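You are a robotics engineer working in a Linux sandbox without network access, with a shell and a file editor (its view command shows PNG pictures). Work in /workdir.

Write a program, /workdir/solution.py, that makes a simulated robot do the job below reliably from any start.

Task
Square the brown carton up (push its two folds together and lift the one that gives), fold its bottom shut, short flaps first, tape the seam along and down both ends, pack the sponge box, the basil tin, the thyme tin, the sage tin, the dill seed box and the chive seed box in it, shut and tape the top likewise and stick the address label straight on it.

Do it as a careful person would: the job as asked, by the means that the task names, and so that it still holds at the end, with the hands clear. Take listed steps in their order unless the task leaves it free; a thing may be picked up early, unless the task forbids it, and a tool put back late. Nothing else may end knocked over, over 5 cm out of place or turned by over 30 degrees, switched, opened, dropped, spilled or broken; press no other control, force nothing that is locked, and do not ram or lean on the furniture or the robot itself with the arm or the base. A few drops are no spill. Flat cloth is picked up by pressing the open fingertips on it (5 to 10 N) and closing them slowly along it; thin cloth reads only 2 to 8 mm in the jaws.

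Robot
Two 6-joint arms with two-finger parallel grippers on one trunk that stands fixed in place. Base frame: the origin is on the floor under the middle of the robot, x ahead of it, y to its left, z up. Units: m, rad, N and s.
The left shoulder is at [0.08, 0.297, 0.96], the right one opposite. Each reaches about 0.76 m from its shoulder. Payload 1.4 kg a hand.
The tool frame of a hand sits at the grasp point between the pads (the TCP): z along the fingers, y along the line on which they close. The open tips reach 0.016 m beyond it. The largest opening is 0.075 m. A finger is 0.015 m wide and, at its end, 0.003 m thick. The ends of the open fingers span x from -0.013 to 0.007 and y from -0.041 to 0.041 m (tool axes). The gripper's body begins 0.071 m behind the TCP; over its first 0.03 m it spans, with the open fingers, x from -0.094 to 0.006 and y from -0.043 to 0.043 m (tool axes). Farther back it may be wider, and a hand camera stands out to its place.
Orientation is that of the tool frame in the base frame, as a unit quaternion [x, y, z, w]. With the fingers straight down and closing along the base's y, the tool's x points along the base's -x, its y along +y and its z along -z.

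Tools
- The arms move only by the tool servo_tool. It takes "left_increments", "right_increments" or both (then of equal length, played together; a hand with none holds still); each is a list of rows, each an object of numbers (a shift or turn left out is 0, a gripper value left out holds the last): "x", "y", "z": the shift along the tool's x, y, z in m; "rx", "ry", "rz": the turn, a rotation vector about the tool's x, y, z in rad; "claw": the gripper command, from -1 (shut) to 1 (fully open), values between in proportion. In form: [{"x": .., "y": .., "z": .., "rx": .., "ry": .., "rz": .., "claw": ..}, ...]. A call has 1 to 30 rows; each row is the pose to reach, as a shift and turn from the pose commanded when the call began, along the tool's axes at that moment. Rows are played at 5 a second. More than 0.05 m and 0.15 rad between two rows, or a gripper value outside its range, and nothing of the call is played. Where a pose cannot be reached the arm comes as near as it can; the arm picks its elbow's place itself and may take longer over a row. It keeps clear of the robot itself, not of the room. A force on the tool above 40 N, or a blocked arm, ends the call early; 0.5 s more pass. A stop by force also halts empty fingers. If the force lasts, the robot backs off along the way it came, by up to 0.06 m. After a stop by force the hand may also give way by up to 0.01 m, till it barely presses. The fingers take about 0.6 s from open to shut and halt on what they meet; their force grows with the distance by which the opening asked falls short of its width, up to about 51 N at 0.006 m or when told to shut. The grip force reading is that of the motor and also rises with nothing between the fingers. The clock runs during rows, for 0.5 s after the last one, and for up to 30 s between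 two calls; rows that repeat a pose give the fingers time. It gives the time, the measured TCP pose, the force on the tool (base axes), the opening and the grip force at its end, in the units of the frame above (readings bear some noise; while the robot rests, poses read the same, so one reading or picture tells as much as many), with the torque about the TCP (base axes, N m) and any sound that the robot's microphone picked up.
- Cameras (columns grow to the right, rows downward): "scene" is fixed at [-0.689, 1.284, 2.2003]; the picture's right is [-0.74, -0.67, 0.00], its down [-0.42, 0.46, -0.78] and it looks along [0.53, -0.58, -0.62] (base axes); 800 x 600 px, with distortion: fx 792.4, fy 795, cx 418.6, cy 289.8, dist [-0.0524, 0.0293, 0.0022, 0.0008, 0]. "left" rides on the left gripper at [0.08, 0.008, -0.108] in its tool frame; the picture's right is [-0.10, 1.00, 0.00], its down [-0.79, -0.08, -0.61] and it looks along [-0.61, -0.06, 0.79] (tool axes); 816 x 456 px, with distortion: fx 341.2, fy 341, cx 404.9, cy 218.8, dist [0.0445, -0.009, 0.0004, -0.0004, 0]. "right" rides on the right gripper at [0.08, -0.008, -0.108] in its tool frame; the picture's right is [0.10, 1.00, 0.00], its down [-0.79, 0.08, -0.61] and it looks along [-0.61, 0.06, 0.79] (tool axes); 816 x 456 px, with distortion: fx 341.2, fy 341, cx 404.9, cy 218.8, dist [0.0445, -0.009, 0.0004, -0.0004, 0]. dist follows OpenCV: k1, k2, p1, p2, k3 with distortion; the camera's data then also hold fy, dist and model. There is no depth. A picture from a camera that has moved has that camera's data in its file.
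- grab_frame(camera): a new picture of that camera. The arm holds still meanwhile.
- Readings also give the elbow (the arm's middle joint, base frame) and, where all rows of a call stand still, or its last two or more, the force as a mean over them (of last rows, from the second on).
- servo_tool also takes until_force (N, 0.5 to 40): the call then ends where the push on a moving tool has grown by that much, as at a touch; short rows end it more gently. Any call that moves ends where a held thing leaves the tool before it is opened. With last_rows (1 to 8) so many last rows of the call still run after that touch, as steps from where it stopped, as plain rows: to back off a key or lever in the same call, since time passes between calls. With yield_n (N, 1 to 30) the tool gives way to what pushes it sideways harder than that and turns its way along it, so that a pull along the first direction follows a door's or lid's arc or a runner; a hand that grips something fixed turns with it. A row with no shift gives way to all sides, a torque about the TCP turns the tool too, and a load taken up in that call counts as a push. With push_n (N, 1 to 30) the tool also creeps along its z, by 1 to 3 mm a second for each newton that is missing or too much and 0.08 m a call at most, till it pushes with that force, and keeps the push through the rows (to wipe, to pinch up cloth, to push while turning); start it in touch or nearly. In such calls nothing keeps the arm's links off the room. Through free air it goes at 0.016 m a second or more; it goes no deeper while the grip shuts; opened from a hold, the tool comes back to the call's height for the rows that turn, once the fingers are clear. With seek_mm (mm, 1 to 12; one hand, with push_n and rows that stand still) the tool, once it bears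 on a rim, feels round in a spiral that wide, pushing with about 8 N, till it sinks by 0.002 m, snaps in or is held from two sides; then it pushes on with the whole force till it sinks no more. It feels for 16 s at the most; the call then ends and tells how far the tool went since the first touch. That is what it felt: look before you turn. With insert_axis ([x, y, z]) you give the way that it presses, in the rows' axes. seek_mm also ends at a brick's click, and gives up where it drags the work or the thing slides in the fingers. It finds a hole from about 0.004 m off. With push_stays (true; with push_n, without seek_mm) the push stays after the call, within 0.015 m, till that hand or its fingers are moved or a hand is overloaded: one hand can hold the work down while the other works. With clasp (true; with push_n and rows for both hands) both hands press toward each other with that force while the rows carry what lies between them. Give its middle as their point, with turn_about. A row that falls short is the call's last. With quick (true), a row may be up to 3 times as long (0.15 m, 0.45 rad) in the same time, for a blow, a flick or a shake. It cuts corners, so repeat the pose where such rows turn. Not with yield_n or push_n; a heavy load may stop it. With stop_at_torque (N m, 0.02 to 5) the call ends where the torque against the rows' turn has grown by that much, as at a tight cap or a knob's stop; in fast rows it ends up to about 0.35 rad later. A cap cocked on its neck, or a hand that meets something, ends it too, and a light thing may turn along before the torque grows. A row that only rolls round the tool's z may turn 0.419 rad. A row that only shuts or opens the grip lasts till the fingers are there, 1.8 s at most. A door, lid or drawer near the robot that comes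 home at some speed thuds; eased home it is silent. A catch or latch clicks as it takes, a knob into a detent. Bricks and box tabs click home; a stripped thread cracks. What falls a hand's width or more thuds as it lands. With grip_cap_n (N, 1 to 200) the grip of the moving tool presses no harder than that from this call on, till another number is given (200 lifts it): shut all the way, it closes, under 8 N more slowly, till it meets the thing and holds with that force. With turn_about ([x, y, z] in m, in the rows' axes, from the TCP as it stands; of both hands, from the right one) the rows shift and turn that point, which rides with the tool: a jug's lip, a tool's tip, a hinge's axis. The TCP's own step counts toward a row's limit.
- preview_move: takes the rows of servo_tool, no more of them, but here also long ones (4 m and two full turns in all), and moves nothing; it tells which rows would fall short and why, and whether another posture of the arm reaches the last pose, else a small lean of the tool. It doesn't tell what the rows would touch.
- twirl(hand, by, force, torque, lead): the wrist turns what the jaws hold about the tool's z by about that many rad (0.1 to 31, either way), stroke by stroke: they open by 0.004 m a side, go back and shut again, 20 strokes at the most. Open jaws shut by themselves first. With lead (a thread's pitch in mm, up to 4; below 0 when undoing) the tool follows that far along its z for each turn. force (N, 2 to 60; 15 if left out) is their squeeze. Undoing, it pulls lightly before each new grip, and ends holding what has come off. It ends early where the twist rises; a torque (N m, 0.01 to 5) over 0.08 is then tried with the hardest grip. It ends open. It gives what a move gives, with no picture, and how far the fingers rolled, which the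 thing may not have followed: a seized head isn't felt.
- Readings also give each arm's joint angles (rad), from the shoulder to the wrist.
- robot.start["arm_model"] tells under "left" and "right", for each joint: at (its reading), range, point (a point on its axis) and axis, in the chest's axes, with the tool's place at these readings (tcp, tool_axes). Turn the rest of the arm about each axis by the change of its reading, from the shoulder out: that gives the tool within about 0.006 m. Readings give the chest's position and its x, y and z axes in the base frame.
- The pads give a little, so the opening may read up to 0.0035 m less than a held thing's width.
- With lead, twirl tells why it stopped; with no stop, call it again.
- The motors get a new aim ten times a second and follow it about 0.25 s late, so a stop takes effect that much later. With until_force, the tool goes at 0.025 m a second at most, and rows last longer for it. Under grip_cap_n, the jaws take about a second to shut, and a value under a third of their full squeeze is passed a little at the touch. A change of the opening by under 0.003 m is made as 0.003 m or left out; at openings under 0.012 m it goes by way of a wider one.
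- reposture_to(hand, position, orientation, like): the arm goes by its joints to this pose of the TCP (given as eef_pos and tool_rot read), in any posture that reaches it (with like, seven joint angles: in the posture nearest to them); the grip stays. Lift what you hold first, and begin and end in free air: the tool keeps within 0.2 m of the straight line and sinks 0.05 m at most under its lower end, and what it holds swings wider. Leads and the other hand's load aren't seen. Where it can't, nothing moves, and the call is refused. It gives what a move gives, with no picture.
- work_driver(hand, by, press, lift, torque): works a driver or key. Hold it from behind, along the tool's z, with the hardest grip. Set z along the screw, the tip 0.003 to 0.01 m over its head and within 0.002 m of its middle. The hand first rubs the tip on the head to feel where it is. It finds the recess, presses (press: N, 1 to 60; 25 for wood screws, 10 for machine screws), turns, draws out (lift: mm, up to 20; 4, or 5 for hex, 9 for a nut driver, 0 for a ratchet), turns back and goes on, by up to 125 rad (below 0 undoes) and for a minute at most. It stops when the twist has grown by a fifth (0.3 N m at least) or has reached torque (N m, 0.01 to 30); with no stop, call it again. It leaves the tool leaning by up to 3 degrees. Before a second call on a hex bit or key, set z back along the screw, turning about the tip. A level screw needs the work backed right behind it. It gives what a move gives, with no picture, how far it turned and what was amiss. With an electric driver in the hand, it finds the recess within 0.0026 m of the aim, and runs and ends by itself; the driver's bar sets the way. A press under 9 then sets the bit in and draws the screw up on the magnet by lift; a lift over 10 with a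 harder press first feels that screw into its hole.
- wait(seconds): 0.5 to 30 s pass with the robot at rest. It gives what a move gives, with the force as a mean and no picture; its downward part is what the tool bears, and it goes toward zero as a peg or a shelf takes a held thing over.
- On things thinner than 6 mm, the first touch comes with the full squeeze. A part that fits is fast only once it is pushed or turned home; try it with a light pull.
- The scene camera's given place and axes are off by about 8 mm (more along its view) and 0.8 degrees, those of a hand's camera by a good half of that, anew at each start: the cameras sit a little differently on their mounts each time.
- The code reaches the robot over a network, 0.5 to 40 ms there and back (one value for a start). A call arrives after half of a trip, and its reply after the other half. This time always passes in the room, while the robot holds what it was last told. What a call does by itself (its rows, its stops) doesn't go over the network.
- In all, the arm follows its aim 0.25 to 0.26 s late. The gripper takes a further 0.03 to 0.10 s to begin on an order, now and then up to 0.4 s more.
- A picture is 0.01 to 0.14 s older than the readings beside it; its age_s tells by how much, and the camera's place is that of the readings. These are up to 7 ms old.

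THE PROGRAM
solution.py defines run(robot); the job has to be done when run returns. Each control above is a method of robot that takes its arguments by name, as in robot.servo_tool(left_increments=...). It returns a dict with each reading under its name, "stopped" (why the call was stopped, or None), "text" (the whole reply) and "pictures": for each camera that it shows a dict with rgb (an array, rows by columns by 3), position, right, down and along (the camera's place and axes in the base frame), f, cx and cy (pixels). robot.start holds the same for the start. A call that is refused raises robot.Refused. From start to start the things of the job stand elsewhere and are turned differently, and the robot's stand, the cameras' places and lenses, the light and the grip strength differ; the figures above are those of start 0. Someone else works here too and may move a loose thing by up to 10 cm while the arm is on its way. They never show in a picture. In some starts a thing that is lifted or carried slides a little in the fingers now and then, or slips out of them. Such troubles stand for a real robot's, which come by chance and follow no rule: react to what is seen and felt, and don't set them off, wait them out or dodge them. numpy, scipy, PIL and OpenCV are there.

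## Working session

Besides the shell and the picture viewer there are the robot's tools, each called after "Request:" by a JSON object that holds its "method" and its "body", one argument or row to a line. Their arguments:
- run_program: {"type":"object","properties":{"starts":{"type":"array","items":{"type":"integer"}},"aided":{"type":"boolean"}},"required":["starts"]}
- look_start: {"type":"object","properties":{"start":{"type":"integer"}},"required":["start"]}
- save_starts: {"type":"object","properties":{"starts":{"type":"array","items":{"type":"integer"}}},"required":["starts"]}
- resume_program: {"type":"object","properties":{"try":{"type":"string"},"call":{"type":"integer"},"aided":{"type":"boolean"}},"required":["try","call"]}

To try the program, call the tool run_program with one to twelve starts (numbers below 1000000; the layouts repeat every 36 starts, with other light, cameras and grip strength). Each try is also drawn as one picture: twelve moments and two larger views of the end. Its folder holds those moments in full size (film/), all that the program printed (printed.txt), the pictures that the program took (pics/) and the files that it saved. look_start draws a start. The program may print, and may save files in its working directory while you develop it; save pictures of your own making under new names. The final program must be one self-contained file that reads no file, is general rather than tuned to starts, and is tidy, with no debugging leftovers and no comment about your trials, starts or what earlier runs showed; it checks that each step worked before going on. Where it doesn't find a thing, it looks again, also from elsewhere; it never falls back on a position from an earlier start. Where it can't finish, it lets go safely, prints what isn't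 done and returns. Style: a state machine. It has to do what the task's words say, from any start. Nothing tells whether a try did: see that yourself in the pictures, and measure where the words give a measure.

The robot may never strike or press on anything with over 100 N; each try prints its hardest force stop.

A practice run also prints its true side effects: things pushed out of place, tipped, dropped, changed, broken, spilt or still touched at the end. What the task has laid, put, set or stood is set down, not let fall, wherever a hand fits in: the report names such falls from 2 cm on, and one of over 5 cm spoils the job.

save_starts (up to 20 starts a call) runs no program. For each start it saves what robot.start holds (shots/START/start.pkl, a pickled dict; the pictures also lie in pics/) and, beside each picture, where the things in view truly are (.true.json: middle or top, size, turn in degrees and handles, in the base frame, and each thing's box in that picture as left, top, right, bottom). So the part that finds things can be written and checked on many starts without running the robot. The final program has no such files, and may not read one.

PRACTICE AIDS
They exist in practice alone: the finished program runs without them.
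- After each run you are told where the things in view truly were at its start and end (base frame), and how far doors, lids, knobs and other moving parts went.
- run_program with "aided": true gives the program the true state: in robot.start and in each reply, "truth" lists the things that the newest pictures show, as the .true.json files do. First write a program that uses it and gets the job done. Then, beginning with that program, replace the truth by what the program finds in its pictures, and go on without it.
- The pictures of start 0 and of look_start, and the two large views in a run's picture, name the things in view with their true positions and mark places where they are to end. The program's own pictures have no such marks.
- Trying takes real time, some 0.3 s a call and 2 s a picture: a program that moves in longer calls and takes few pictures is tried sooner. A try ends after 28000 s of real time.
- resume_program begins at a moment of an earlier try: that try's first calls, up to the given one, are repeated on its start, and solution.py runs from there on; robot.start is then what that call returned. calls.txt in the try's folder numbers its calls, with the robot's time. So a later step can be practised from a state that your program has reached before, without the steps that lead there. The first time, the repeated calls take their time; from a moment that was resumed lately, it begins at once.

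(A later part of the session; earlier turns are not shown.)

```bash
cd /workdir; sed -n 300,360p src/h_job.py; cat src/b_arms.py
```

```text
        try:
            rig.follow(hand, reach[1], *tip, speed=0.05)
            rig.follow(hand, pinch, speed=0.03, opening={hand: 0}, dwell=3, grip_cap_n=200)
            rig.follow(hand, *turn, speed=0.08, dwell=1)
            rig.follow(hand, raised(turn[-1], -0.028), speed=0.03, dwell=1)
        finally:
            rig.grip(hand, 0.04)
            rig.follow(hand, rig.aim[hand] @ pose(-Z * 0.05))
        self.eyes.find_carton()
        return State.STAND

    # ---- folding

    def spread(self, B):
        """Bend the long flaps out a little: leaning in, they would bar the way of the short ones."""
        self.reach(B, spreading(-0.018, 0.04))
        self.work(B, spreading(-0.018), speed=0.05)
        self.work(B, spreading(0), spreading(min(0.009 + 0.002 * self.spreads, 0.015), force=3.5), speed=0.02, dwell=10)
        self.work(B, spreading(-0.015), spreading(-0.015, 0.04), speed=0.04)
        self.spreads += 1
        self.eyes.find_carton()

    def fold_short(self):
        flaps = self.bench.carton.flaps
        if flaps[1::2].min() > rad(78):
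            return State.FOLD_LONG
        B = self.settle(FOLDING_YAWS, FOLDING)
        if flaps[::2].max() > rad(3) or self.bench.carton.lie is Lie.UPRIGHT or self.attempt:
            self.spread(B)
            B = self.settle(FOLDING_YAWS, FOLDING)
        self.reach(B, on_short_flaps(0, gap=0.025))
        self.work(B, *(on_short_flaps(a, 4) for a in rad(np.linspace(0, 160, 17))), speed=0.06)
        self.rig.wait(8)
        self.work(B, *(on_short_flaps(a) for a in rad(np.linspace(160, 60, 11))), on_short_flaps(rad(60), gap=0.03), speed=0.06)
        self.expect(flaps=rad((0, 86, 0, 86)))
        self.eyes.find_carton()
        return State.FOLD_SHORT

    def fold_long(self):
        flaps = self.bench.carton.flaps
        if flaps[::2].min() > rad(40):
            return State.TAPE
        B = self.settle(FOLDING_YAWS, FOLDING)
        for hand in (RIGHT, LEFT):
            if flaps[2 if hand == RIGHT else 0] <= rad(40):
                self.fold_flap(B, hand, beside_folded=hand == LEFT or flaps[0] > rad(40))
        self.eyes.find_carton()
        return State.FOLD_LONG

    def fold_flap(self, B, hand, beside_folded):
        """Fold one long flap down while the other hand keeps the carton from sliding."""
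        other, stop = OTHER[hand], -0.015 if beside_folded else 0.035

        def folding(angle, pressed=True):
            radius = 0.061 - angle / 9000
            push = 4.4 * min(1, angle / 12) * vec(np.cos(rad(angle)), 0, -np.sin(rad(angle)) - 0.3) * pressed
            return {hand: on_long_flap(hand, rad(angle), radius, -8 * Z if angle == 90 and pressed else push),
                    other: on_long_flap(other, rad(1.6 * push[0]) * (stop > 0), stop, push * X, gap=0.002 * (angle == 90))}

        self.reach(B, {other: on_long_flap(other, 0, max(stop, 0.01), gap=0.022), hand: on_long_flap(hand, 0, 0.061, gap=0.022)})
        self.work(B, {other: on_long_flap(other, 0, stop, gap=0.015)})
# ------------------------------------------------------------------ the arms

LEFT, RIGHT = HANDS = ('left', 'right')
SIDE = {LEFT: 1.0, RIGHT: -1.0}
OTHER = {LEFT: RIGHT, RIGHT: LEFT}
DOWN = np.diag([-1.0, 1.0, -1.0])
LIMITS = np.array([[-2.58, 3.02], [-1.536, 2.06], [0.035, 3.054], [-1.536, 1.536], [0.035, 3.107], [-2.06, 2.06]])
UPPER_ARM, FOREARM, WRIST_LINK = 0.264, vec(-0.06, 0, 0.245), 0.074
WRIST_TO_TCP = vec(0.044, 0, 0.1663)
FINGERTIP = vec(0, 0, 0.016)
JAW = 0.075
STIFFNESS = vec(350, 350, 300, 11, 10.5, 11)
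STRETCHED = 0.72  # with its elbow bent less, an arm takes seconds to settle where its motors say it is
RESTING = vec(0, 0.2, 1.7, 1.24, 1.57, 0)
LEVERS = vec(0.45, 0.45, 0.35, 0.25, 0.2, 0.15)


def shoulder(hand):
    return vec(0.06, 0.3 * SIDE[hand], 0.96)


def chain(hand, q):
    """The joints' places, the wrist link's orientation and the tool pose."""
    mirror = -SIDE[hand]
    A = Rz(mirror * q[0])
    top = shoulder(hand) + 0.02 * A[:, 0]
    elbow = top + A @ Ry(q[1])[:, 2] * UPPER_ARM
    knuckle = elbow + A @ Ry(q[1] + q[2]) @ FOREARM
    link = A @ Ry(q[1] + q[2] + q[3])
    wrist = knuckle + link[:, 2] * WRIST_LINK
    R = link @ Rx(mirror * (q[4] - np.pi / 2)) @ Rz(mirror * q[5])
    return (top, elbow, knuckle, wrist), link, pose(wrist + R @ WRIST_TO_TCP, R)


def forward(hand, q):
    return chain(hand, q)[2]


def solve(hand, T):
    """Joint angles for a tool pose, and how far each, and the arm's stretch, keeps from its limit."""
    mirror, R = -SIDE[hand], T[:3, :3]
    wrist = T[:3, 3] - R @ WRIST_TO_TCP - shoulder(hand)
    azimuth = np.arctan2(wrist[1], wrist[0])
    M = Rz(-azimuth) @ R
    pitch = wrap(np.arctan2(M[0, 2], M[2, 2]) - 2.1) + 2.1
    out = np.hypot(*wrist[:2]) - 0.02 - WRIST_LINK * np.sin(pitch)
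    up = wrist[2] - WRIST_LINK * np.cos(pitch)
    a, b, d = UPPER_ARM, norm(FOREARM), np.hypot(out, up)
    bend = np.arccos(np.clip((d * d - a * a - b * b) / (2 * a * b), -1, 1))
    lift = np.arctan2(out, up) - np.arctan2(b * np.sin(bend), a + b * np.cos(bend))
    elbow = bend + np.arctan2(-FOREARM[0], FOREARM[2])
    swing = np.arcsin(np.clip(-M[1, 2], -1, 1))
    q = vec(mirror * azimuth, lift, elbow, pitch - lift - elbow, mirror * swing + np.pi / 2,
            mirror * np.arctan2(M[1, 0], M[1, 1]))
    return q, np.r_[np.minimum(q - LIMITS[:, 0], LIMITS[:, 1] - q), (a + b - 0.002 - d) * 10]


def inverse(hand, T):
    q, margins = solve(hand, T)
    return q, margins.min()


def joint_axes(hand, q):
    (top, elbow, knuckle, wrist), link, T = chain(hand, q)
    mirror, across = -SIDE[hand], link[:, 1]
    origins = np.array([shoulder(hand), top, elbow, knuckle, wrist, wrist])
    return origins, np.array([mirror * Z, across, across, across, mirror * link[:, 0], mirror * T[:3, 2]]), T


def torques(hand, q, point, force):
    origins, directions, _ = joint_axes(hand, q)
    return np.cross(directions, point - origins) @ force


RESTING_LEVERS = {hand: torques(hand, RESTING, forward(hand, RESTING)[:3, 3], np.eye(3)).T for hand in HANDS}


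def droop(hand, q):
    """What the arm's own weight bends each joint beyond its reading."""
    origins, directions, T = joint_axes(hand, q)
    centres = np.r_[(origins[1:4] + origins[2:5]) / 2, [origins[4], origins[4] + T[:3, :3] @ vec(0.005, 0, 0.07)]]
    weights = 9.81 * vec(1.4, 1.0, 0.45, 0.4, 0.75) * (np.arange(1, 6) >= np.arange(6)[:, None])
    moments = weights @ centres - weights.sum(1)[:, None] * origins
    torque = (np.cross(Z, moments) * directions).sum(1)
    return rad(vec(0, 0.03, 0.03, 0.3, 0.3, 0) * torque + vec(0, 0.05, 0.1, 0.15, 0.15, 0.15) * np.tanh(torque / 0.05))


def actual(hand, q, errors):
    """The tool's pose at readings q, given the joints' errors and the tool's shift in the resting posture."""
    return shifted(forward(hand, q + errors[:6] + droop(hand, q)), errors[6:9] - RESTING_LEVERS[hand] @ errors[:6])


def pressing(hand, T, force, point=FINGERTIP):
    """The pose to command so that the soft arm stands at T while a point of the tool exerts a force."""
    q = inverse(hand, T)[0]
    bent = q + torques(hand, q, apply(T, point), np.asarray(force, float)) / STIFFNESS
    return forward(hand, bent) @ inv(forward(hand, q)) @ T


def reachable(hand, T):
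    """T itself, or the pose nearest to it that the arm can take."""
    q, margin = inverse(hand, T)
    if margin > 0.008:
        return T

    def miss(q):
        P = forward(hand, q)
        return np.r_[P[:3, 3] - T[:3, 3], 0.015 * rotvec(P[:3, :3] @ T[:3, :3].T)]

    low, high = LIMITS[:, 0] + 0.008, LIMITS[:, 1] - 0.008
    low[2] = 0.45
    return forward(hand, least_squares(miss, np.clip(q, low + 1e-4, high - 1e-4), bounds=(low, high), max_nfev=25).x)


@functools.lru_cache(maxsize=None)
def hand_parts(width):
    """Spheres round each finger, the plate behind them, the motor and the camera, in the tool's frame."""
    steps = np.linspace(0, 1, 7)[:, None]
    fingers = [np.concatenate([vec(x0, side * (width / 2 + y0), 0.016) * (1 - steps) + vec(x1, side * (width / 2 + y1), -0.056) * steps
                               for x0, x1 in ((0.007, 0.007), (-0.004, -0.045), (-0.014, -0.096))
                               for y0, y1 in ((0, 0), (0.003, 0.028))]) for side in (-1, 1)]
    slide = 0.045 + 0.28 * width
    plate = grid(np.linspace(-0.094, 0.006, 5), np.linspace(-slide, slide, 5), (-0.06, -0.086))
    camera = apply(pose((0.087, 0, -0.117), Ry(-0.656)), grid((-0.012, 0.012), (-0.02, 0, 0.02), (-0.003, 0.003)))
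    return [*map(balls, fingers), balls(plate), balls(grid([-0.044], [0], (-0.11, -0.14, -0.17)), 0.032),
            balls(np.r_[grid((0, 0.025, 0.05), [0], [-0.123]), camera], 0.012)]


def arm_parts(hand, q):
    """The tool's pose, and spheres round the upper arm, the forearm and the wrist."""
    (top, elbow, knuckle, wrist), link, T = chain(hand, q)
    steps, back = np.linspace(0, 1, 7)[:, None], link[:, 0]
    return T, [balls(top + (elbow - top) * steps[2:], 0.05), balls(elbow + (knuckle - elbow) * steps[1:], 0.045),
               balls([wrist, wrist - 0.04 * back, wrist - 0.07 * back, (knuckle + wrist) / 2 - 0.06 * back], 0.036)]


def camera_mount(hand, errors=np.zeros(15)):
    side = SIDE[hand]
    R = axes((-0.609, -0.059 * side, 0.791), (-0.097 * side, 0.9953, 0))
    return pose((0.08, 0.008 * side, -0.1077), R) @ nudge(errors[9:])
```

```bash
cd /workdir; cat src/c_rig.py src/e_things.py
```

```text
# ------------------------------------------------------------------ moving

TABLE = 0.74
HEADROOM = 0.0035  # the hands keep this much above their poses, as the arms are stiff upright and would press hard
ROW_TIME = 0.2
NO_FORCE, NO_LOAD = np.zeros(3), np.zeros((0, 4))


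class Trouble(Exception):
    """A step did not work."""


class Slipped(Trouble):
    """A held thing left the fingers."""


class Rig:
    """Both arms, in calibrated poses, and what they must keep clear of."""

    def __init__(self, robot):
        self.robot = robot
        self.reply = robot.start
        self.errors = {hand: np.zeros(15) for hand in HANDS}
        self.aim = {hand: self.at(hand) for hand in HANDS}
        self.adrift, self.astray = set(HANDS), set()
        self.loads = dict.fromkeys(HANDS, NO_LOAD)
        self.obstacles = {'table': (pose((0.7, 0, TABLE - 0.3)), vec(0.5, 1.2, 0.3)),
                          'stand': (pose((0, 0, 0.868)), vec(0.14, 0.48, 0.028)),
                          'column': (pose((0, 0, 0.5)), vec(0.1, 0.1, 0.35)),
                          'mast': (pose((-0.04, 0, 1.3)), vec(0.03, 0.03, 0.4))}
        self.random = np.random.default_rng(0)

    def calibrate(self, errors):
        told = {hand: self.told(hand, self.aim[hand]) for hand in HANDS}
        self.errors = dict(zip(HANDS, errors))
        self.aim = {hand: self.true(hand, told[hand]) for hand in HANDS}

    def true(self, hand, T):
        """Where the tool is when the motors read T."""
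        q = inverse(hand, T)[0]
        return raised(actual(hand, q, self.errors[hand]) @ inv(forward(hand, q)) @ T, -HEADROOM)

    def told(self, hand, T):
        """What the motors read when the tool is at T."""
        guess = T
        for _ in range(3):
            guess = guess @ inv(self.true(hand, guess)) @ T
        return guess

    def reading(self, hand):
        return pose(self.reply[hand + '_eef_pos'], Rotation.from_quat(self.reply[hand + '_tool_rot']).as_matrix())

    def at(self, hand):
        return self.true(hand, self.reading(hand))

    def tip(self, hand):
        return apply(self.at(hand), FINGERTIP)

    def joints(self, hand):
        return np.delete(self.reply[hand + '_joint angles'], 2)

    def width(self, hand):
        return self.reply[hand + '_gripper_width']

    def force(self, hand):
        return np.array(self.reply[hand + '_contact_force'])

    def margin(self, hand, T):
        """How far the joints keep from their limits with the tool at T."""
        return inverse(hand, self.told(hand, T))[1]

    def anchor(self, hand):
        """Moves count from the commanded pose, which is not known after a stop: set it to where the hand is."""
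        with contextlib.suppress(self.robot.Refused):
            reply, T = self.reply, self.at(hand)
            self.reply = self.robot.reposture_to(hand=hand, position=list(reply[hand + '_eef_pos']), like=list(reply[hand + '_joint angles']),
                                                 orientation=list(reply[hand + '_tool_rot']))
            self.aim[hand] = T
            if not self.reply['stopped']:
                self.adrift.discard(hand)
                self.astray.discard(hand)

    def play(self, rows, opening=None, **options):
        """Play rows of {hand: pose}; opening is {hand: metres between the jaws}, with 0 for shut."""
        elbows = [[inverse(hand, T)[0][2] for T in (self.aim[hand], rows[-1][hand])] for hand in rows[0]]
        if any(min(ends) < STRETCHED and np.ptp(ends) > 0.05 for ends in elbows):
            rows = rows + rows[-1:] * 10
        while rows:
            for hand in self.adrift & set(rows[0]):
                self.anchor(hand)
            sent = {hand: [reachable(hand, self.told(hand, row[hand])) for row in rows[:30]] for hand in rows[0]}
            increments = {}
            for hand, poses in sent.items():
                back = inv(self.told(hand, self.aim[hand]))
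                steps = [np.r_[D[:3, 3], rotvec(D[:3, :3])].tolist() for D in (back @ T for T in poses)]
                claw = {'claw': min(2 * float(opening[hand]) / JAW - 1, 1)} if hand in (opening or ()) else {}
                increments[hand + '_increments'] = [dict(zip(('x', 'y', 'z', 'rx', 'ry', 'rz'), s), **claw) for s in steps]
            try:
                self.reply = self.robot.servo_tool(**increments, **options)
            except self.robot.Refused as refusal:
                raise Trouble(f'a move was refused: {refusal}')
            stopped = self.reply['stopped']
            short = re.search(r'out of reach.*?row (\d+).*?short by ([\d.]+) m and ([\d.]+) rad', self.reply['text'])
            slip = re.search(r'row (\d+).*left the tool', stopped or '')
            played = int((slip or short).group(1)) if slip or short else min(len(rows), 30)
            nearly = short and float(short.group(2)) <= 0.012 and float(short.group(3)) <= 0.1
            for hand, poses in sent.items():
                self.aim[hand] = self.at(hand) if stopped else self.true(hand, poses[played - 1])
            if stopped or short:
                (self.astray if nearly and not stopped else self.adrift).update(sent)
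            if slip and any(len(self.loads[hand]) for hand in sent):
                raise Slipped('what was held slipped from the fingers')
            if short and not nearly or stopped and not slip:
                raise Trouble('a hand met something' if stopped else 'a pose was out of reach')
            rows = rows[played:]

    def move(self, *stops, speed=0.1, turn=0.5, dwell=0, **options):
        """Move the hands together in straight lines through stops of {hand: pose}."""
        rows, last = [], {hand: self.aim[hand] for stop in stops for hand in stop}
        for stop in stops:
            goal = {**last, **stop}
            seconds = max(max(vec(*apart(last[hand], goal[hand])) / (speed, turn)) for hand in goal)
            count = max(1, int(np.ceil(seconds / ROW_TIME - 0.01)))
            rows += [{hand: blend(last[hand], goal[hand], k / count) for hand in goal} for k in range(1, count + 1)]
            last = goal
        self.play(rows + [last] * dwell, **options)

    def follow(self, hand, *poses, **options):
        self.move(*({hand: T} for T in poses), **options)

    def grip(self, hand, opening, force=200):
        self.play([{hand: self.aim[hand]}] * 5, {hand: opening}, grip_cap_n=force)

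    def wait(self, seconds):
        self.reply = self.robot.wait(seconds=seconds)

    def picture(self, hand):
        return self.robot.grab_frame(camera=hand)['pictures'][hand]

    def parts(self, hand):
        T, links = arm_parts(hand, inverse(hand, self.at(hand))[0])
        return links + [carried(T, part) for part in hand_parts(round(self.width(hand), 3))]

    def shape(self, hand, q, width=None, bare=False):
        T, links = arm_parts(hand, q)
        tool = hand_parts(round(self.width(hand) if width is None else width, 3))
        return np.concatenate([*links, carried(T, np.concatenate([*tool, NO_LOAD if bare else self.loads[hand]]))])

    def gaps(self, spheres, boxes):
        return np.min([box_distance(spheres[:, :3], *box) for box in boxes], axis=0) - spheres[:, 3]

    def around(self, ignore=()):
        return [box for name, box in self.obstacles.items() if not name.startswith(ignore)]

    def clearance(self, hand, q, width=None, ignore=(), other=None):
        """The least distance of an arm from the obstacles and from the other arm's spheres."""
        spheres = self.shape(hand, q, width)
        gap = self.gaps(spheres, self.around(ignore)).min()
        if other is None:
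            return gap
        return min(gap, between(spheres, other) - 0.01)

    def eased(self, hand, T, point, boxes, width=0.0, room=0.01, hold=1.0):
        """The pose near T that is within reach and leaves room to the boxes; a point of the tool is held in place."""
        def moved(x):
            return T @ pose(point) @ nudge(x) @ pose(-point)

        def faults(x):
            q, margins = solve(hand, moved(x))
            tight = np.maximum(room - self.gaps(self.shape(hand, q, width, bare=True), boxes), 0)
            return np.r_[hold * x[:3], 0.025 * x[3:], tight, 0.3 * np.maximum(0.08 - margins, 0)]

        if not faults(np.zeros(6)).any():
            return T
        return moved(least_squares(faults, np.zeros(6), x_scale=[0.1] * 3 + [1] * 3, max_nfev=20, ftol=1e-3).x)

    def poised(self, hand, T, force=NO_FORCE, point=FINGERTIP, width=0.0):
        """The command that has a point of the tool, placed as at T, exert a force on the carton."""
        T = self.eased(hand, T, point, self.around(('carton', 'table')), width, room=0.008, hold=5)
        return pressing(hand, T, force, point)

    def standing(self, hand):
        return self.shape(hand, inverse(hand, self.at(hand))[0])

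    def plan(self, hand, start, goal, width):
        """Joint waypoints from start to goal that keep clear of everything, or None."""
        other = self.standing(OTHER[hand])
        ends = [(q, self.clearance(hand, q, width, other=other)) for q in (start, goal)]

        def length(a, b):
            return norm((a - b) * LEVERS, axis=-1)

        def free(a, b):
            for q in np.linspace(a, b, int(length(a, b) / 0.015) + 2)[1:]:
                need = min(0.035, *(gap + 0.15 * length(q, end) for end, gap in ends)) - 0.004
                if self.clearance(hand, q, width, other=other) < need:
                    return False
            return True

        if free(start, goal):
            return [start, goal]
        trees = [[start]], [[goal]]
        low = np.maximum(np.minimum(start, goal) - 0.9, LIMITS[:, 0] + 0.09)
        high = np.minimum(np.maximum(start, goal) + 0.9, LIMITS[:, 1] - 0.09)
        for attempt in range(1500):
            grown, far = trees[attempt % 2], trees[1 - attempt % 2]
            sample = self.random.uniform(low, high)
            branch = min(grown, key=lambda path: length(path[-1], sample))
            q = branch[-1] + (sample - branch[-1]) * min(1, 0.12 / length(branch[-1], sample))
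            if not free(branch[-1], q):
                continue
            grown.append(branch + [q])
            near = min(far, key=lambda path: length(path[-1], q))
            if free(q, near[-1]):
                path = (grown[-1] + near[::-1])[::-1 if attempt % 2 else 1]
                short = [start]
                while len(path) > 1:
                    skip = next(k for k in range(len(path) - 1, 0, -1) if k == 1 or free(path[0], path[k]))
                    path = path[skip:]
                    short.append(path[0])
                return short
        return None

    def travel(self, hand, T, opening=None, speed=0.22, dwell=0):
        """Take a hand through free air to T, setting its jaws on the way."""
        if hand in self.astray | self.adrift:
            self.anchor(hand)
        T = self.true(hand, reachable(hand, self.told(hand, T)))
        width = max(self.width(hand), opening or 0)
        path = self.plan(hand, inverse(hand, self.aim[hand])[0], inverse(hand, T)[0], width)
        if path is None:
            raise Trouble(f'no free way for the {hand} hand')
        rows = []
        for a, b in zip(path, path[1:]):
            fine = [forward(hand, q) for q in np.linspace(a, b, 21)]
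            seconds = 20 * max(max(vec(*apart(A, B)) / (speed, 3 * speed)) for A, B in zip(fine, fine[1:]))
            pace = np.ones(int(seconds / ROW_TIME) + 3)
            pace[[1, -2]], pace[[0, -1]] = 0.7, 0.35
            rows += [{hand: forward(hand, a + (b - a) * t)} for t in np.cumsum(pace) / pace.sum()]
        self.play(rows + rows[-1:] * dwell, None if opening is None else {hand: opening})

    def back_off(self, hand, room=0.03):
        """Draw a hand straight away from whatever it is near."""
        for _ in range(3):
            T, other = self.at(hand), self.standing(OTHER[hand])

            def clear(T):
                q, margin = inverse(hand, T)
                return self.clearance(hand, q, other=other) + min(margin, 0)

            if clear(T) > room:
                return
            ways = [Z, -T[:3, 2]] + [unit(Rz(a) @ vec(1, 0, up)) for a in rad(range(0, 360, 45)) for up in (0.2, 1.2)]
            way = max(ways, key=lambda way: sum(clear(shifted(T, way * step)) for step in (0.01, 0.02, 0.04)))
            with contextlib.suppress(Trouble):
                self.follow(hand, shifted(T, way * 0.04), speed=0.06)


# ------------------------------------------------------------------ the things on the table

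WALL, END = 0.0785, 0.1135  # half the carton's outer width and length
BOARD, FLAP, HEIGHT = 0.0035, 0.075, 0.1
TAPE, SHUT = 0.024, rad(80)  # half the tape's width; only tape keeps a long flap farther in than this
SPRUNG = rad((52, 90, 52, 90))  # where the folded flaps come to rest
BOTTOM_UP, UPRIGHT = TABLE + 0.176, TABLE + 0.103  # heights of the upper crease
TRAY_TOP = TABLE + 0.009
TRAY = vec(0.095, 0.135, 0.0045)
POSTER_LEAN = rad(30)

GUN_HEIGHT, HANDLE_WIDTH = TABLE + 0.038, 0.022
ROLLER, GUN_CENTRE, GUN_WEIGHT = vec(0.141, -0.05, 0), vec(0.035, 0, -0.005), vec(0, 0, 2.9)
GUN_SHAPE = np.r_[balls(grid(np.linspace(-0.137, -0.02, 6), [-0.017], [0]), 0.017),
                  balls([(0.04 + 0.03 * np.cos(a), 0.012 + 0.03 * np.sin(a), 0) for a in rad(range(0, 360, 45))], 0.027),
                  balls(grid((0.1, 0.125), [-0.04], [0]), 0.027)]
LABEL = vec(0.057, 0.038, 0)
LABEL_ON_FEEDER = pose((-0.005, -0.137, 0.046))  # from the tape gun's place
LABEL_PLACE = pose((-0.036, 0, 0.003), Rz(np.pi / 2))  # from the middle of the carton's top


@dataclass(eq=False)
class Ware:
    """One of the goods: its size has y where the jaws close; then come its place on the tray and where it goes in the carton."""
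    name: str
    tint: tuple
    size: np.ndarray
    on_tray: tuple
    across: float
    along: float
    base: float = 0.0

    @property
    def round(self):
        return self.size[0] == self.size[1]


# The goods lie near the carton's middle, where they leave the short flaps room to be folded well in.
TIN = vec(0.05, 0.05, 0.032)
WARES = [Ware('sponge box', (0.62, -0.8), vec(0.08, 0.052, 0.042), (-0.047, 0.082), -0.008, 0.005),
         Ware('basil tin', (-0.18, -0.52), TIN, (0.05, -0.088), 0.04, 0.033),
         Ware('thyme tin', (0.28, 0.2), TIN, (0.05, 0), 0.04, -0.032),
         Ware('sage tin', (-0.1, 0.1), TIN, (0.05, 0.088), -0.04, 0, base=0.041),
         Ware('dill seed box', (0.3, -1.1), vec(0.06, 0.042, 0.024), (-0.047, -0.09), 0.04, 0, base=0.03),
         Ware('chive seed box', (0.53, -0.03), vec(0.042, 0.06, 0.024), (-0.047, -0.008), 0.035, 0, base=0.054)]


def standing_at(x, y, yaw, z=TABLE):
    return pose((x, y, z), Rz(yaw))


def under(T, z):
    """Where a thing comes to stand if it drops from T."""
    return standing_at(T[0, 3], T[1, 3], yaw_of(T), z)


def gun_boxes(T):
    return {'gun roll': (T @ pose((0.04, 0.012, 0)), vec(0.05, 0.05, 0.029)),
            'gun nose': (T @ pose((0.11, -0.035, 0)), vec(0.045, 0.03, 0.029)),
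            'gun handle': (T @ pose((-0.08, -0.017, 0)), vec(0.073, 0.013, 0.018))}


class Lie(Enum):
    """How the carton rests on the table."""
    TUBE = 'on a long wall, open at both ends'
    BOTTOM_UP = 'bottom up'
    ON_SIDE = 'on a long wall, with its bottom shut'
    UPRIGHT = 'upright'


@dataclass
class Carton:
    """The carton's place on the table, how far it is opened, and how far its upper flaps are folded in."""
    place: np.ndarray
    lie: Lie = Lie.TUBE
    opening: float = rad(2)
    flaps: np.ndarray = field(default_factory=lambda: np.zeros(4))  # far, left, near, right

    @property
    def gaping(self):
        return self.flaps[::2].max() < rad(40)

    @property
    def shut(self):
        return self.flaps[::2].min() > SHUT

    @property
    def crease(self):
        return raised(self.place, (BOTTOM_UP if self.lie is Lie.BOTTOM_UP else UPRIGHT) - TABLE)

    @property
    def bounds(self):
        """The lowest and highest corner of a box round it, in the frame of its place."""
        reach = HEIGHT / 2 + FLAP
        if self.lie is Lie.TUBE:
            over, up = 0.152 * np.cos(self.opening), 0.152 * np.sin(self.opening)
            return vec(-reach, -END - max(over, 0), 0), vec(reach, END - min(over, 0), up + 2 * BOARD)
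        if self.lie is Lie.ON_SIDE:
            return vec(-reach, -END, 0), vec(HEIGHT / 2 + BOARD, END, 2 * WALL)
        return vec(-WALL, -END, 0), vec(WALL, END, self.crease[2, 3] - TABLE + max(FLAP * np.cos(self.flaps.min()), BOARD))

    @property
    def box(self):
        low, high = self.bounds
        return self.place @ pose((low + high) / 2), (high - low) / 2


class Bench:
    """What is known of the things on the table, kept as the rig's obstacles."""

    def __init__(self, rig):
        self.obstacles = rig.obstacles
        self.marks = np.zeros((0, 2))
        self.station = self.gun = self.tray = self.carton = None
        self.cartons, self.wares = (), {}

    def stands_on_table(self, T, half):
        self.marks = np.r_[self.marks, apply(T, corners(half))[:, :2]]

    def on_the_table(self, points):
        """How far points lie inside the part of the table that things were seen to stand on."""
        planes = ConvexHull(self.marks).equations
        return -(points[:, :2] @ planes[:, :2].T + planes[:, 2]).max()

    def set_poster(self, foot):
        self.obstacles['poster'] = foot @ pose(R=Ry(POSTER_LEAN)) @ pose((0.1, 0, 0.15)), vec(0.1, 0.215, 0.155)
        self.stands_on_table(foot, (0, 0.21, 0))

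    def set_tray(self, T):
        self.tray = raised(T, TRAY[2])
        self.obstacles['tray'] = self.tray, TRAY
        self.stands_on_table(T, TRAY)
        for ware in WARES:
            self.set_ware(ware, self.tray @ pose((*ware.on_tray, TRAY[2] + ware.size[2] / 2)))

    def set_station(self, T):
        """T is the tape gun's own place, on a board that it shares with the label feeder."""
        self.station = T
        board = T @ pose((0, -0.068, -0.0335)), vec(0.165, 0.135, 0.0045)
        edge = apply(board[0], corners(board[1]))[:, 1].min()
        self.obstacles.update({'board': board, 'feeder': (T @ pose((0.008, -0.137, 0.01)), vec(0.075, 0.06, 0.039)),
                               'wall': (pose((0.5, edge - 0.235, 1.2)), vec(1, 0.2, 1))})
        self.stands_on_table(*board)

    def set_gun(self, T):
        self.gun = T
        self.forget('gun')
        if T is not None:
            self.obstacles.update(gun_boxes(T))

    def set_ware(self, ware, T):
        self.wares[ware.name] = T
        self.forget(ware.name)
        if T is not None:
            self.obstacles[ware.name] = T, ware.size / 2

    def set_carton(self, *cartons):
        """The first is how the carton should be, any others are how it may be."""
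        self.carton, self.cartons = cartons[0], cartons
        self.forget('carton')
        self.obstacles.update({f'carton {k}': carton.box for k, carton in enumerate(cartons)})

    def forget(self, prefix):
        for name in [name for name in self.obstacles if name.startswith(prefix)]:
            del self.obstacles[name]
```

```bash
cd /workdir; cat src/f_eyes.py; cat dev2/over3.py
```

```text
# ------------------------------------------------------------------ looking

# Where anything may be until the table has been seen.
UNSEEN = {'unseen things': (pose((0.65, 0, TABLE)), vec(0.42, 0.8, 0.1)),
          'unseen poster': (pose((0.8, 0.05, TABLE), Ry(POSTER_LEAN)), vec(0.2, 0.42, 0.5)),
          'unseen wall': (pose((0.5, -0.68, 1.2)), vec(1, 0.2, 1))}
REST = {LEFT: pose((0.29, 0.46, 0.99), Rz(0.4) @ DOWN), RIGHT: pose((0.33, -0.33, 0.98), DOWN)}


class Eyes:
    """Takes the hands' cameras to where they can see a thing, and tells the bench where it is."""

    def __init__(self, rig, bench):
        self.rig, self.bench = rig, bench
        self.sight = None

    def snap(self, hand):
        rig = self.rig
        picture = rig.picture(hand)
        return View(picture, hand, rig.joints(hand), rig.errors[hand], rig.width(hand), rig.parts(OTHER[hand]))

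    def vantage(self, hand, centre, distance, azimuth, elevation):
        """A free pose in which the hand's camera sees a point from about this far, this side and this high."""
        rig, back = self.rig, inv(camera_mount(hand))
        other, now = rig.standing(OTHER[hand]), inverse(hand, rig.aim[hand])[0]
        changes = grid(rad(range(-75, 76, 15)), rad(range(-24, 25, 12)), (-0.15, 0, 0.15), rad(range(-75, 76, 25)))
        found = []
        for cost, (turn, rise, far, roll) in sorted(zip(norm(changes * (1, 1.3, 2, 0.4), axis=1), changes.tolist())):
            if found and cost > min(found)[0]:
                break
            R = Rz(azimuth + turn) @ Ry(-elevation - rise)
            T = pose(centre + R[:, 0] * distance * (1 + far), axes(-R[:, 0], R[:, 1]) @ Rz(roll) @ Rx(-0.15)) @ back
            q, margin = inverse(hand, rig.told(hand, T)) if inverse(hand, T)[1] > 0 else (None, 0)
            if margin > 0.06 and q[2] > STRETCHED and rig.clearance(hand, q, JAW, other=other) > 0.035:
                found.append((cost + 0.5 * norm((q - now) * LEVERS), len(found), T))
        return min(found)[2] if found else None

    def look(self, centre, distance, ways):
        """Pictures of a point by {hand: (azimuth, elevation)}, with the azimuth counted toward the hand's side."""
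        for hand, (azimuth, elevation) in ways.items():
            T = self.vantage(hand, centre, distance, SIDE[hand] * rad(azimuth), rad(elevation))
            if T is not None:
                self.rig.travel(hand, T, JAW, dwell=2)
        return [self.snap(hand) for hand in ways]

    def tour(self, hand, count):
        """Pictures of the leaflet behind the work, from postures as different as there is room for."""
        rig, postures, views = self.rig, [], []
        other, mount = rig.standing(OTHER[hand]), camera_mount(hand)
        while len(postures) < count:
            place = rig.random.uniform((0.3, -0.12, 0.88), (0.55, 0.4, 1.1)) * (1, SIDE[hand], 1)
            T = pose(place, rot(rig.random.normal(0, 0.5, 3)) @ Ry(-0.45) @ DOWN)
            (q, margin), C = inverse(hand, T), T @ mount
            if margin > 0.15 and unit((0.66, 0.05, 0.8) - C[:3, 3]) @ C[:3, 2] > 0.88 and rig.clearance(hand, q, other=other) > 0.05:
                postures.append(q)
        while postures:
            q = postures.pop(int(norm(postures - rig.joints(hand), axis=1).argmin()))
            with contextlib.suppress(Trouble):
                rig.travel(hand, forward(hand, q), dwell=2)
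                views.append(self.snap(hand))
        return views

    def calibrate(self, aside):
        """Look the table over with both hands and learn the arms' errors; gives the views of the table and the marks seen."""
        rig, table, views = self.rig, [], []
        rig.obstacles.update(UNSEEN)
        rig.travel(RIGHT, REST[RIGHT])
        for hand, side in SIDE.items():
            for across, azimuth, elevation in ((0.37, 180, 65), (0.37, 235, 50), (0.2, 180, 55), (0.02, 180, 62), (0.02, 125, 55)):
                table += self.look(vec(0.47, across * side, TABLE), 0.4, {hand: (azimuth + aside, elevation)})
            views += self.tour(hand, 18)
            rig.travel(hand, REST[hand])
        errors, marks = adjust(table + views, find_tracks(table + views))
        rig.calibrate(errors)
        return table, marks

    def survey(self, aside):
        self.furnish(*self.calibrate(aside))
        self.bench.forget('unseen')

    def furnish(self, views, marks):
        """Find the things on the table, and correct the arms' height by how high they seem to lie."""
        rig, bench = self.rig, self.bench
        sweep = carton_fit(Carton(standing_at(0.46, 0.07, 0)), views).swept(0.2, 0.6, 6)
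        flat = best(fit.polished([0.01, 0.01, 0.05, 0.01] + [1e-6] * 5) for fit in sweep)
        gun = gun_in(views[3:9], standing_at(0.48, -0.3, 0), 0.25, height=0.01)
        if min(flat.share, gun.share + 0.05) < 0.35:
            raise Trouble('the carton or the tape gun is not to be seen')
        lift = -(2 * flat.values[3] + gun.values[3]) / 3
        rig.calibrate([rig.errors[hand] + lift * np.eye(15)[8] for hand in HANDS])
        for view in views:
            view.pose = raised(view.pose, lift)
        poster, tray = poster_in(views, marks + Z * lift), tray_in(views, (0.48, 0.37), 0.25)
        bench.set_poster(standing_at(*poster.values[:3]))
        bench.set_tray(standing_at(*tray.values[:3]))
        bench.set_station(standing_at(*gun.values[:3], GUN_HEIGHT))
        bench.set_gun(bench.station)
        bench.set_carton(carton_of(flat))
        bench.stands_on_table(*bench.carton.box)

    def find_carton(self, azimuth=135, elevation=45):
        """Look at the carton from both sides, and again from farther off if it is not where it should be."""
        bench = self.bench
        for farther, turn, rise in ((0, 0, 0), (0.03, 20, 12), (0.08, -15, 8), (0.12, 35, 20)):
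            guess, (middle, half) = bench.carton, bench.carton.box
            ways = {hand: (azimuth + turn + side * deg(yaw_of(middle)) / 2, elevation + rise) for hand, side in SIDE.items()}
            views = self.look(middle[:3, 3], max(0.36, 0.3 + 0.8 * half[2]) + farther, ways)
            for reach in 0.04, 0.13 + farther:
                self.sight = carton_in(views, bench.cartons, reach)
                if self.sight.share > 0.33:
                    bench.set_carton(carton_of(self.sight))
                    if apart(bench.carton.place, guess.place)[0] < 0.06:
                        return bench.carton
                    break
        raise Trouble('the carton is not to be seen')

    def confirm_carton(self, hands):
        """Someone may have moved the carton while the hands were on their way."""
        carton, sizes = self.bench.carton, [0.004, 0.004, 0.02, 0.002, 0.02] + [0.03] * 4
        guess = carton_fit(carton, [self.snap(hand) for hand in hands])
        here = guess.polished(sizes)
        if here.share < 0.25:
            there = best(fit.polished(sizes) for fit in guess.swept(0.11, 0.35, 4, width=7))
            moved = carton_of(there)
            if there.share > max(0.25, here.share + 0.1) and there.merit > here.merit + 100 and apart(moved.place, carton.place)[0] > 0.012:
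                self.bench.set_carton(moved, carton)
                raise Trouble('the carton has been moved')

    def contrast(self, points, normal, offsets):
        """How much warmer in colour the carton was last seen at some points than beside them; all is in its crease's frame."""
        B = raised(carton_of(self.sight).crease, self.sight.values[3])
        here, *beside = (warmth(self.sight, apply(B, points + offset), B[:3, :3] @ normal) for offset in (0, *offsets))
        return here - np.fmin.reduce(beside)

    def sees_bare_end(self):
        """Whether one of the carton's ends lacks tape, which is warmer in colour than the card."""
        self.find_carton(azimuth=105, elevation=30)
        ends = [self.contrast(grid([0.007], [side * END], (-0.012, -0.02, -0.028)), Y * side, (-0.057 * X, 0.043 * X)) for side in (-1, 1)]
        return any(np.fmax.reduce(end).mean() < 0.1 for end in ends)

    def sees_label_on_carton(self):
        spots = apply(LABEL_PLACE, grid((-0.04, -0.02, 0, 0.02, 0.04), (0, 0.02), [0]))
        return (np.fmin.reduce(self.contrast(spots, Z, [spots * (-2, 0, 0)])) < -0.2).sum() >= 4

    def search(self, hand, place):
        """Pictures in which to look for a thing, and how far from its place: from where the hand is, then from farther and farther."""
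        yield [self.snap(hand)], 0.13
        for distance, azimuth in ((0.26, 180), (0.32, 130), (0.38, 220)):
            yield self.look(place[:3, 3], distance, {hand: (azimuth, 65)}), 0.6 * distance

    def find_gun(self):
        for views, reach in self.search(RIGHT, self.bench.gun):
            fit = gun_in(views, self.bench.gun, reach)
            if fit.share > 0.4:
                self.bench.set_gun(standing_at(*fit.values[:3], GUN_HEIGHT))
                return self.bench.gun
        raise Trouble('the tape gun is not to be seen')

    def find_hold(self, hold):
        """How the gun sits in the right hand, where it may have slid."""
        G, slides = self.rig.at(RIGHT) @ inv(hold), np.arange(-0.018, 0.007, 0.006)

        def slid(values):
            return pose((values[0], values[3], values[1]), Ry(values[2]))

        fit = held_in([self.snap(hand) for hand in HANDS], lambda values: [(solid, G @ slid(values) @ T) for solid, T in GUN_PARTS],
                      grid(slides, slides, [0], [0]), (0.005, 0.005, 0.03, 0.001))
        return inv(slid(fit.values * (1, 1, 1, 0) - (0.003, 0.002, 0, 0))) @ hold if fit.share > 0.4 else hold

    def spot_ware(self, ware, views, reach):
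        """Whether these views show a ware; of the yaws that it looks alike in, it keeps the nearest to its last one."""
        last = self.bench.wares[ware.name]
        fit = ware_in(views, ware, last[:2, 3], reach, self.bench.tray)
        if fit is None or fit.share < 0.33:
            return False
        middle = fit.model(fit.values * (1, 1, 1, 0))[0][1]
        turn = 0 if ware.round else wrap(yaw_of(middle) - yaw_of(last), np.pi)
        self.bench.set_ware(ware, pose(middle[:3, 3], Rz(yaw_of(last) + turn)))
        return True

    def find_wares(self, wares):
        views = [view for azimuth in (150, 210) for view in self.look(self.bench.tray[:3, 3], 0.27, {LEFT: (azimuth, 70)})]
        for ware in wares:
            self.spot_ware(ware, views, 0.13)

    def find_ware(self, ware):
        if any(self.spot_ware(ware, *found) for found in self.search(LEFT, self.bench.wares[ware.name])):
            return self.bench.wares[ware.name]
        raise Trouble(f'the {ware.name} is not to be seen')

    def find_label(self):
        guess = self.bench.station @ LABEL_ON_FEEDER
        for azimuth, elevation in ((190, 60), (215, 70), (170, 75)):
            views = self.look(guess[:3, 3], 0.22, {RIGHT: (azimuth, elevation)})
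            fit = fitted(rigid([(SHEET, pose())], guess[2, 3] - TABLE), views, [(*guess[:2, 3], yaw_of(guess))], 0.04, 0.2)
            if fit.share > 0.5:
                return standing_at(*fit.values[:3], guess[2, 3])
        raise Trouble('the label is not to be seen')

    def find_hanging_label(self, B):
        """How to shift the crease's frame so that the label, hanging over the carton, comes down in its place."""
        end = raised(LABEL_PLACE, 0.035) @ pose(X * LABEL[0])

        def model(values):
            return [(SHEET, B @ end @ pose((*values[:2], values[3]), Ry(values[4]) @ Rz(values[2])) @ pose(-X * LABEL[0]))]

        starts = grid((-0.012, 0, 0.012), np.linspace(-0.016, 0.016, 5), (-0.15, 0, 0.15), (-0.01, 0, 0.01), [rad(52)])
        fit = held_in([self.snap(LEFT)], model, starts, (0.005, 0.005, 0.05, 0.005, 0.05))
        if fit.share < 0.38:
            raise Trouble('the hand missed the label')
        return end @ inv(standing_at(*fit.values[:3], 0)) @ inv(end)


# ---- development overlay
import pickle,glob,time,os,sys,traceback
np.set_printoptions(precision=4, suppress=True, linewidth=200)
V=vec; SH=-1
class DevRig(Rig):
    keep=False
    def __init__(s,robot):
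        s.truth={}; s.fresh={}; s.n=0; s.marks=[]; s.verbose=False; Rig.__init__(s,robot); s.note(robot.start); s.fake=type(robot).__name__=='Fake'
    def note(s,r):
        for t in r.get('truth') or []:
            s.truth[t['name']]=t
    def play(s,rows,*a,**k):
        where=[f for f in traceback.extract_stack() if f.name not in ('play','move','follow','work','travel','reach','grip','roll','go','come_over')][-1]
        m={h:min(s.margin(h,r[h]) for r in rows[::3]+rows[-1:]) for h in rows[0]}
        for h in m:
            if m[h]<-0.03 and s.fake: print('  limit',h,round(m[h],2),where.name,where.lineno)
        if s.fake:
            for h in rows[0]:
                g=min((s.gap(h,r[h]) for r in rows[::2]+rows[-1:]),key=lambda x:x[1])
                if g[1]<2: print('  gap',h,g,where.name,where.lineno)
        try: Rig.play(s,rows,*a,**k)
        finally:
            s.note(s.reply); log(s,where)
        if 'left the tool' in (s.reply['stopped'] or ''): print('[slip',round(s.reply['clock']),where.name,end='] ')
        if s.reply.get('sound'): print('[sound',round(s.reply['clock']),s.reply['sound'],where.name,end='] ')
    def grip(s,h,opening,**k):
        Rig.grip(s,h,opening,**k); f=sys._getframe(1)
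        if s.fake and opening==0 and f.f_code.co_name in ('take_gun','pick'):
            s.robot.w[h]=f.f_locals['ware'].size[1] if 'ware' in f.f_locals else 0.022; s.reply=s.robot.rep()
    def pic(s,c,tag=''):
        r=s.robot.grab_frame(camera=c); s.note(r); p=r['pictures'][c]
        if c in HANDS:
            C=s.at(c)@camera_mount(c,s.errors[c]); p=dict(p,position=C[:3,3],right=C[:3,0],down=C[:3,1],along=C[:3,2])
        p['hands']={h:(s.at(h),s.width(h)) for h in HANDS}; p['truth']=r.get('truth'); p['cam']=c; p['tag']=str(tag); s.n+=1; s.fresh={t['name']:t for t in r.get('truth') or []}
        s.keep and pickle.dump(p,open('shot%02d.pkl'%s.n,'wb')); return p
    def picture(s,h):
        if s.fake: return dict(rgb=np.zeros((4,4,3),np.uint8),f=341,fy=341,cx=400,cy=220,dist=[0]*5)
        r=s.robot.grab_frame(camera=h); s.note(r); s.fresh={t['name']:t for t in r.get('truth') or []}; return r['pictures'][h]
    def gap(s,h,T,ignore=('carton','table','tray','gun','board')):
        sp=s.shape(h,inverse(h,T)[0]); d={n:s.gaps(sp,[b]).min() for n,b in s.obstacles.items() if not n.startswith(ignore) and not n.endswith(('tin','box'))}
        n=min(d,key=d.get); return n,round(d[n]*1e3)
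def brief(truth):
    d={x['name']:x for x in truth or []}
    o=' '.join(n.replace('brown carton ','').replace(' flap','').replace(' bottom','B').replace(' top','T').replace(' wall','W').replace('front','f').replace('back','b').replace('left','l').replace('right','r')+'%.0f'%x['now'] for n,x in sorted(d.items()) if 'now' in x)
    for n in ('brown carton','green tape gun','address label'):
        c=d.get(n)
        if c: o+=f" |{n.split()[-1]} {c['centre']} {c['yaw']:.0f} {c['tilt']}"
    return o
def rolling(g):
    j=getattr(g,'job',None)
    if not j or j.hold is None or not j.bench.carton or j.bench.carton.lie is Lie.TUBE: return ''
    B=j.bench.carton.crease; G=inv(B)@g.at(RIGHT)@inv(j.hold); p=apply(G,ROLLER)-(0,0,0.003)
    return f" R{(p*1e3).round().astype(int).tolist()}L{deg(np.arctan2(-G[1,0],-G[2,0])):.0f}f{(B[:3,:3].T@g.force(RIGHT)).round().astype(int).tolist()}".replace('F','f') if norm(p)<0.2 else ''
def log(g,where):
    with open('log.txt','a') as f:
        r=g.reply; f.write(f"{r['clock']:.1f} {where.name}:{where.lineno} {brief(r.get('truth'))} "+' '.join(f"{h[0]}{(apply(g.at(h),FINGERTIP)*1e3).round().astype(int).tolist()}F{np.round(g.force(h)).astype(int).tolist()}w{g.width(h)*1e3:.0f}" for h in HANDS)+rolling(g)+(' STOP '+r['stopped'] if r['stopped'] else '')+''.join(re.findall(r'out of reach.*',r['text']))+'\n')
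def lookat(h,eye,target,roll):
    f=unit(V(*target)-V(*eye)); return pose(eye,axes(f,np.cross(Z+1e-3*X,f))@Rz(roll))@inv(camera_mount(h))
def peek(g,h,eye,target,tag=''):
    other=g.standing(OTHER[h]); best=[]
    for a in np.arange(0,6.28,0.2):
        T=lookat(h,eye,target,a)@camera_mount(h)@pose(R=Rx(-0.3))@inv(camera_mount(h)); q,m=inverse(h,T)
        best.append((min(m-0.08,0)*3+min(g.clearance(h,q,other=other),0.04)*10-0.02*norm(q-inverse(h,g.aim[h])[0]),a,T))
    sc,a,T=max(best,key=lambda x:x[0]); g.travel(h,T); return g.pic(h,tag)
def frozen(v): return dict(png=cv2.imencode('.png',v.rgb)[1],hand=v.hand,q=v.q,opening=v.opening,other_arm=v.other_arm,lens=v.lens,dist=v.dist,pose=v.pose)
def plain(c): return c and (c.place,c.lie.name,c.opening,c.flaps)
def note(g,text):
    with open('log.txt','a') as f: f.write(f"{g.reply['clock']:.1f} # {text}\n")
def true_carton(g):
    t=g.truth; c=t.get('brown carton')
    if not c or 'brown carton' not in g.fresh: return None
    now=lambda n,d=np.nan: rad(t['brown carton '+n]['now']) if 'brown carton '+n in g.fresh else d
    z,tilt=c['centre'][2],c['tilt']; opening=now('left wall',now('right wall',np.pi-now('back wall',np.pi/2))); yaw=wrap(rad(c['yaw']+90),np.pi); P=standing_at(*c['centre'][:2],yaw)
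    if tilt<20: return Carton(P,Lie.TUBE,opening)
    if tilt>160: return Carton(P@pose((0,SH*0.0762*np.cos(opening),0)),Lie.ON_SIDE,opening)
    if z>0.83: return Carton(P@pose((0.0762,SH*0.0762*np.cos(opening),0)),Lie.BOTTOM_UP,opening,V(*[now(n+' bottom flap') for n in ('back','left','front','right')]))
    return Carton(P@pose((-0.0762,SH*0.0762*np.cos(opening),0)),Lie.UPRIGHT,opening,V(*[now(n+' top flap') for n in ('front','left','back','right')]))
def off(A,B): D=inv(A)@B; return np.r_[D[:2,3]*1e3,deg(yaw_of(D))].round().astype(int).tolist()
def tell_carton(c): return f"{c.lie.name} {c.place[:2,3].round(3)} yaw {deg(yaw_of(c.place)):.0f} open {deg(c.opening):.0f} {deg(c.flaps).round()}"
_best=best; LAST=[None]
def best(fits): LAST[0]=_best(fits); return LAST[0]
class DevEyes(Eyes):
    count=0; taken=None
    def snap(s,h):
        v=Eyes.snap(s,h)
        if s.taken is not None: s.taken.append(v)
        return v
def watched(name,kind):
    def f(s,*a,**k):
        g,b=s.rig,s.bench
        if s.taken is not None: return getattr(Eyes,name)(s,*a,**k)
        s.taken=[]; before=dict(guesses=[plain(c) for c in b.cartons],gun0=b.gun,wares0=dict(b.wares)); t0=time.process_time(); r='TROUBLE'
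        try: r=getattr(Eyes,name)(s,*a,**k); return r
        finally:
            views,s.taken=s.taken,None; t=g.truth; x=''
            if kind in ('carton','ends') and not isinstance(r,str):
                c=true_carton(g); x=tell_carton(b.carton)+f" dz {s.sight.values[3]*1e3:.0f} vs guess {off(before['guesses'][0][0],b.carton.place)}"+(f" ERR {off(c.place,b.carton.place)} {c.lie.name*(c.lie!=b.carton.lie)} {deg(c.opening):.0f} {deg(c.flaps).round()}" if c else '')
            if kind=='ends': x+=f" bare {r} "+str([np.fmax.reduce(s.contrast(grid([0.007],[side*END],(-0.012,-0.02,-0.028,-0.04,-0.05)),Y*side,(-0.057*X,0.043*X))).round(2).tolist() for side in (-1,1)])
            if kind=='gun' and 'green tape gun' in g.fresh: u=t['green tape gun']; x=f"moved {off(before['gun0'],b.gun)} ERR {off(standing_at(*u['centre'][:2],rad(u['yaw'])),b.gun)}"
            if kind=='ware':
                w=a[0]; x=f"{w.name} moved {off(before['wares0'][w.name],b.wares[w.name])}"
                if w.name in g.fresh: u=t[w.name]; x+=f" ERR {off(standing_at(*u['centre'][:2],yaw_of(b.wares[w.name])),b.wares[w.name])[:2]} {0 if w.round else deg(wrap(yaw_of(b.wares[w.name])-rad(u['yaw']+90*(w.name[0]=='c')),np.pi)):.0f}"
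            if kind in ('hold','hanging'): x=str((LAST[0].values*np.r_[1e3,1e3,57.3,1e3,57.3][:len(LAST[0].values)]).round(1))
            note(g,f"{kind} n{len(views)} share {LAST[0].share if LAST[0] and kind not in ('confirm','survey') else 0:.2f} cpu {time.process_time()-t0:.0f} {x} {r if isinstance(r,str) else ''}")
            s.count+=1; pickle.dump(dict(kind=kind,clock=g.reply['clock'],views=[frozen(v) for v in views],truth=g.truth,fresh=list(g.fresh),carton=plain(b.carton),gun=b.gun,station=b.station,tray=b.tray,at={h:g.at(h) for h in HANDS},errors=g.errors,args=[v.name if isinstance(v,Ware) else v if isinstance(v,np.ndarray) else None for v in a],**before),open('look%03d_%s.pkl'%(s.count,kind),'wb'))
    setattr(DevEyes,name,f)
for n,k in dict(survey='survey',find_carton='carton',confirm_carton='confirm',sees_bare_end='ends',find_gun='gun',find_hold='hold',find_ware='ware',find_wares='wares',find_label='label',find_hanging_label='hanging').items(): watched(n,k)
def mark(job):
    g,b=job.rig,job.bench
    g.marks.append(pickle.loads(pickle.dumps(dict(clock=g.reply['clock'],pos=g.reply['right_eef_pos']+g.reply['left_eef_pos'] if isinstance(g.reply['left_eef_pos'],list) else [*g.reply['right_eef_pos'],*g.reply['left_eef_pos']],tag=job.state.name,rig=dict(errors=g.errors,aim=g.aim,loads=g.loads,truth=g.truth),obstacles=g.obstacles,
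        bench={k:getattr(b,k) for k in ('marks','station','gun','tray','wares')},cartons=[plain(c) for c in b.cartons],packed=len(job.packed),strips={k.name:v for k,v in job.strips.items()},job={k:getattr(job,k) for k in ('hold','tape_lacking','squeeze','fold_height','spreads')})))); pickle.dump(g.marks,open('marks3.pkl','wb'))
def resume(job):
    g,b,r=job.rig,job.bench,job.rig.robot.start; p=[*r['right_eef_pos'],*r['left_eef_pos']]
    ms=[(abs(m['clock']-r['clock'])+100*norm(V(*p)-m['pos']),f,m) for f in sorted(glob.glob('/workdir/runs/*/marks3.pkl'))[-40:] for m in pickle.load(open(f,'rb'))]
    d,f,m=min(ms,key=lambda x:x[0]); print('resumed',f[14:-11],m['tag'],round(m['clock']),round(d,1))
    g.errors,g.loads,g.truth=m['rig']['errors'],m['rig']['loads'],m['rig']['truth']; g.aim={h:g.at(h) for h in HANDS}; g.obstacles.update(m['obstacles']); b.__dict__.update(m['bench']); job.__dict__.update(m['job'])
    b.set_carton(*[Carton(c[0],Lie[c[1]],c[2],c[3]) for c in m['cartons']]); job.packed=WARES[:m['packed']]; job.strips=Counter({Lie[k]:v for k,v in m['strips'].items()}); job.state=State[m['tag']]
class DevJob(Job):
    last=None; until=()
    def recover(s,e):
        print('  at',round(s.rig.reply['clock']),' '.join(f'{x.name}:{x.lineno}' for x in traceback.extract_tb(e.__traceback__)[2:] if x.name not in ('play','move','f'))); note(s.rig,f'TROUBLE {e}'); return Job.recover(s,e)
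def staged(name):
    def f(s):
        if s.state in s.until: return State.DONE
        if s.bench.carton: mark(s)
        note(s.rig,f'STATE {name} {s.attempt}')
        if s.state is not s.last: print(s.state.name,round(s.rig.reply['clock']),end='; ',flush=True); s.last=s.state
        return getattr(Job,name)(s)
    setattr(DevJob,name,f)
for st in State:
    if st is not State.DONE: staged(st.name.lower())
def begin(robot):
    g=DevRig(robot); b=Bench(g); g.job=job=DevJob(g,b,DevEyes(g,b))
    if robot.start['clock']>0: resume(job)
    return job
def run(robot):
    job=begin(robot)
    if robot.start['clock']>0: job.eyes.find_carton()
    job.carry_out(); job.until=(); job.leave(); print('END',job.state.name,round(job.rig.reply['clock']),'cpu',round(time.process_time()))
```

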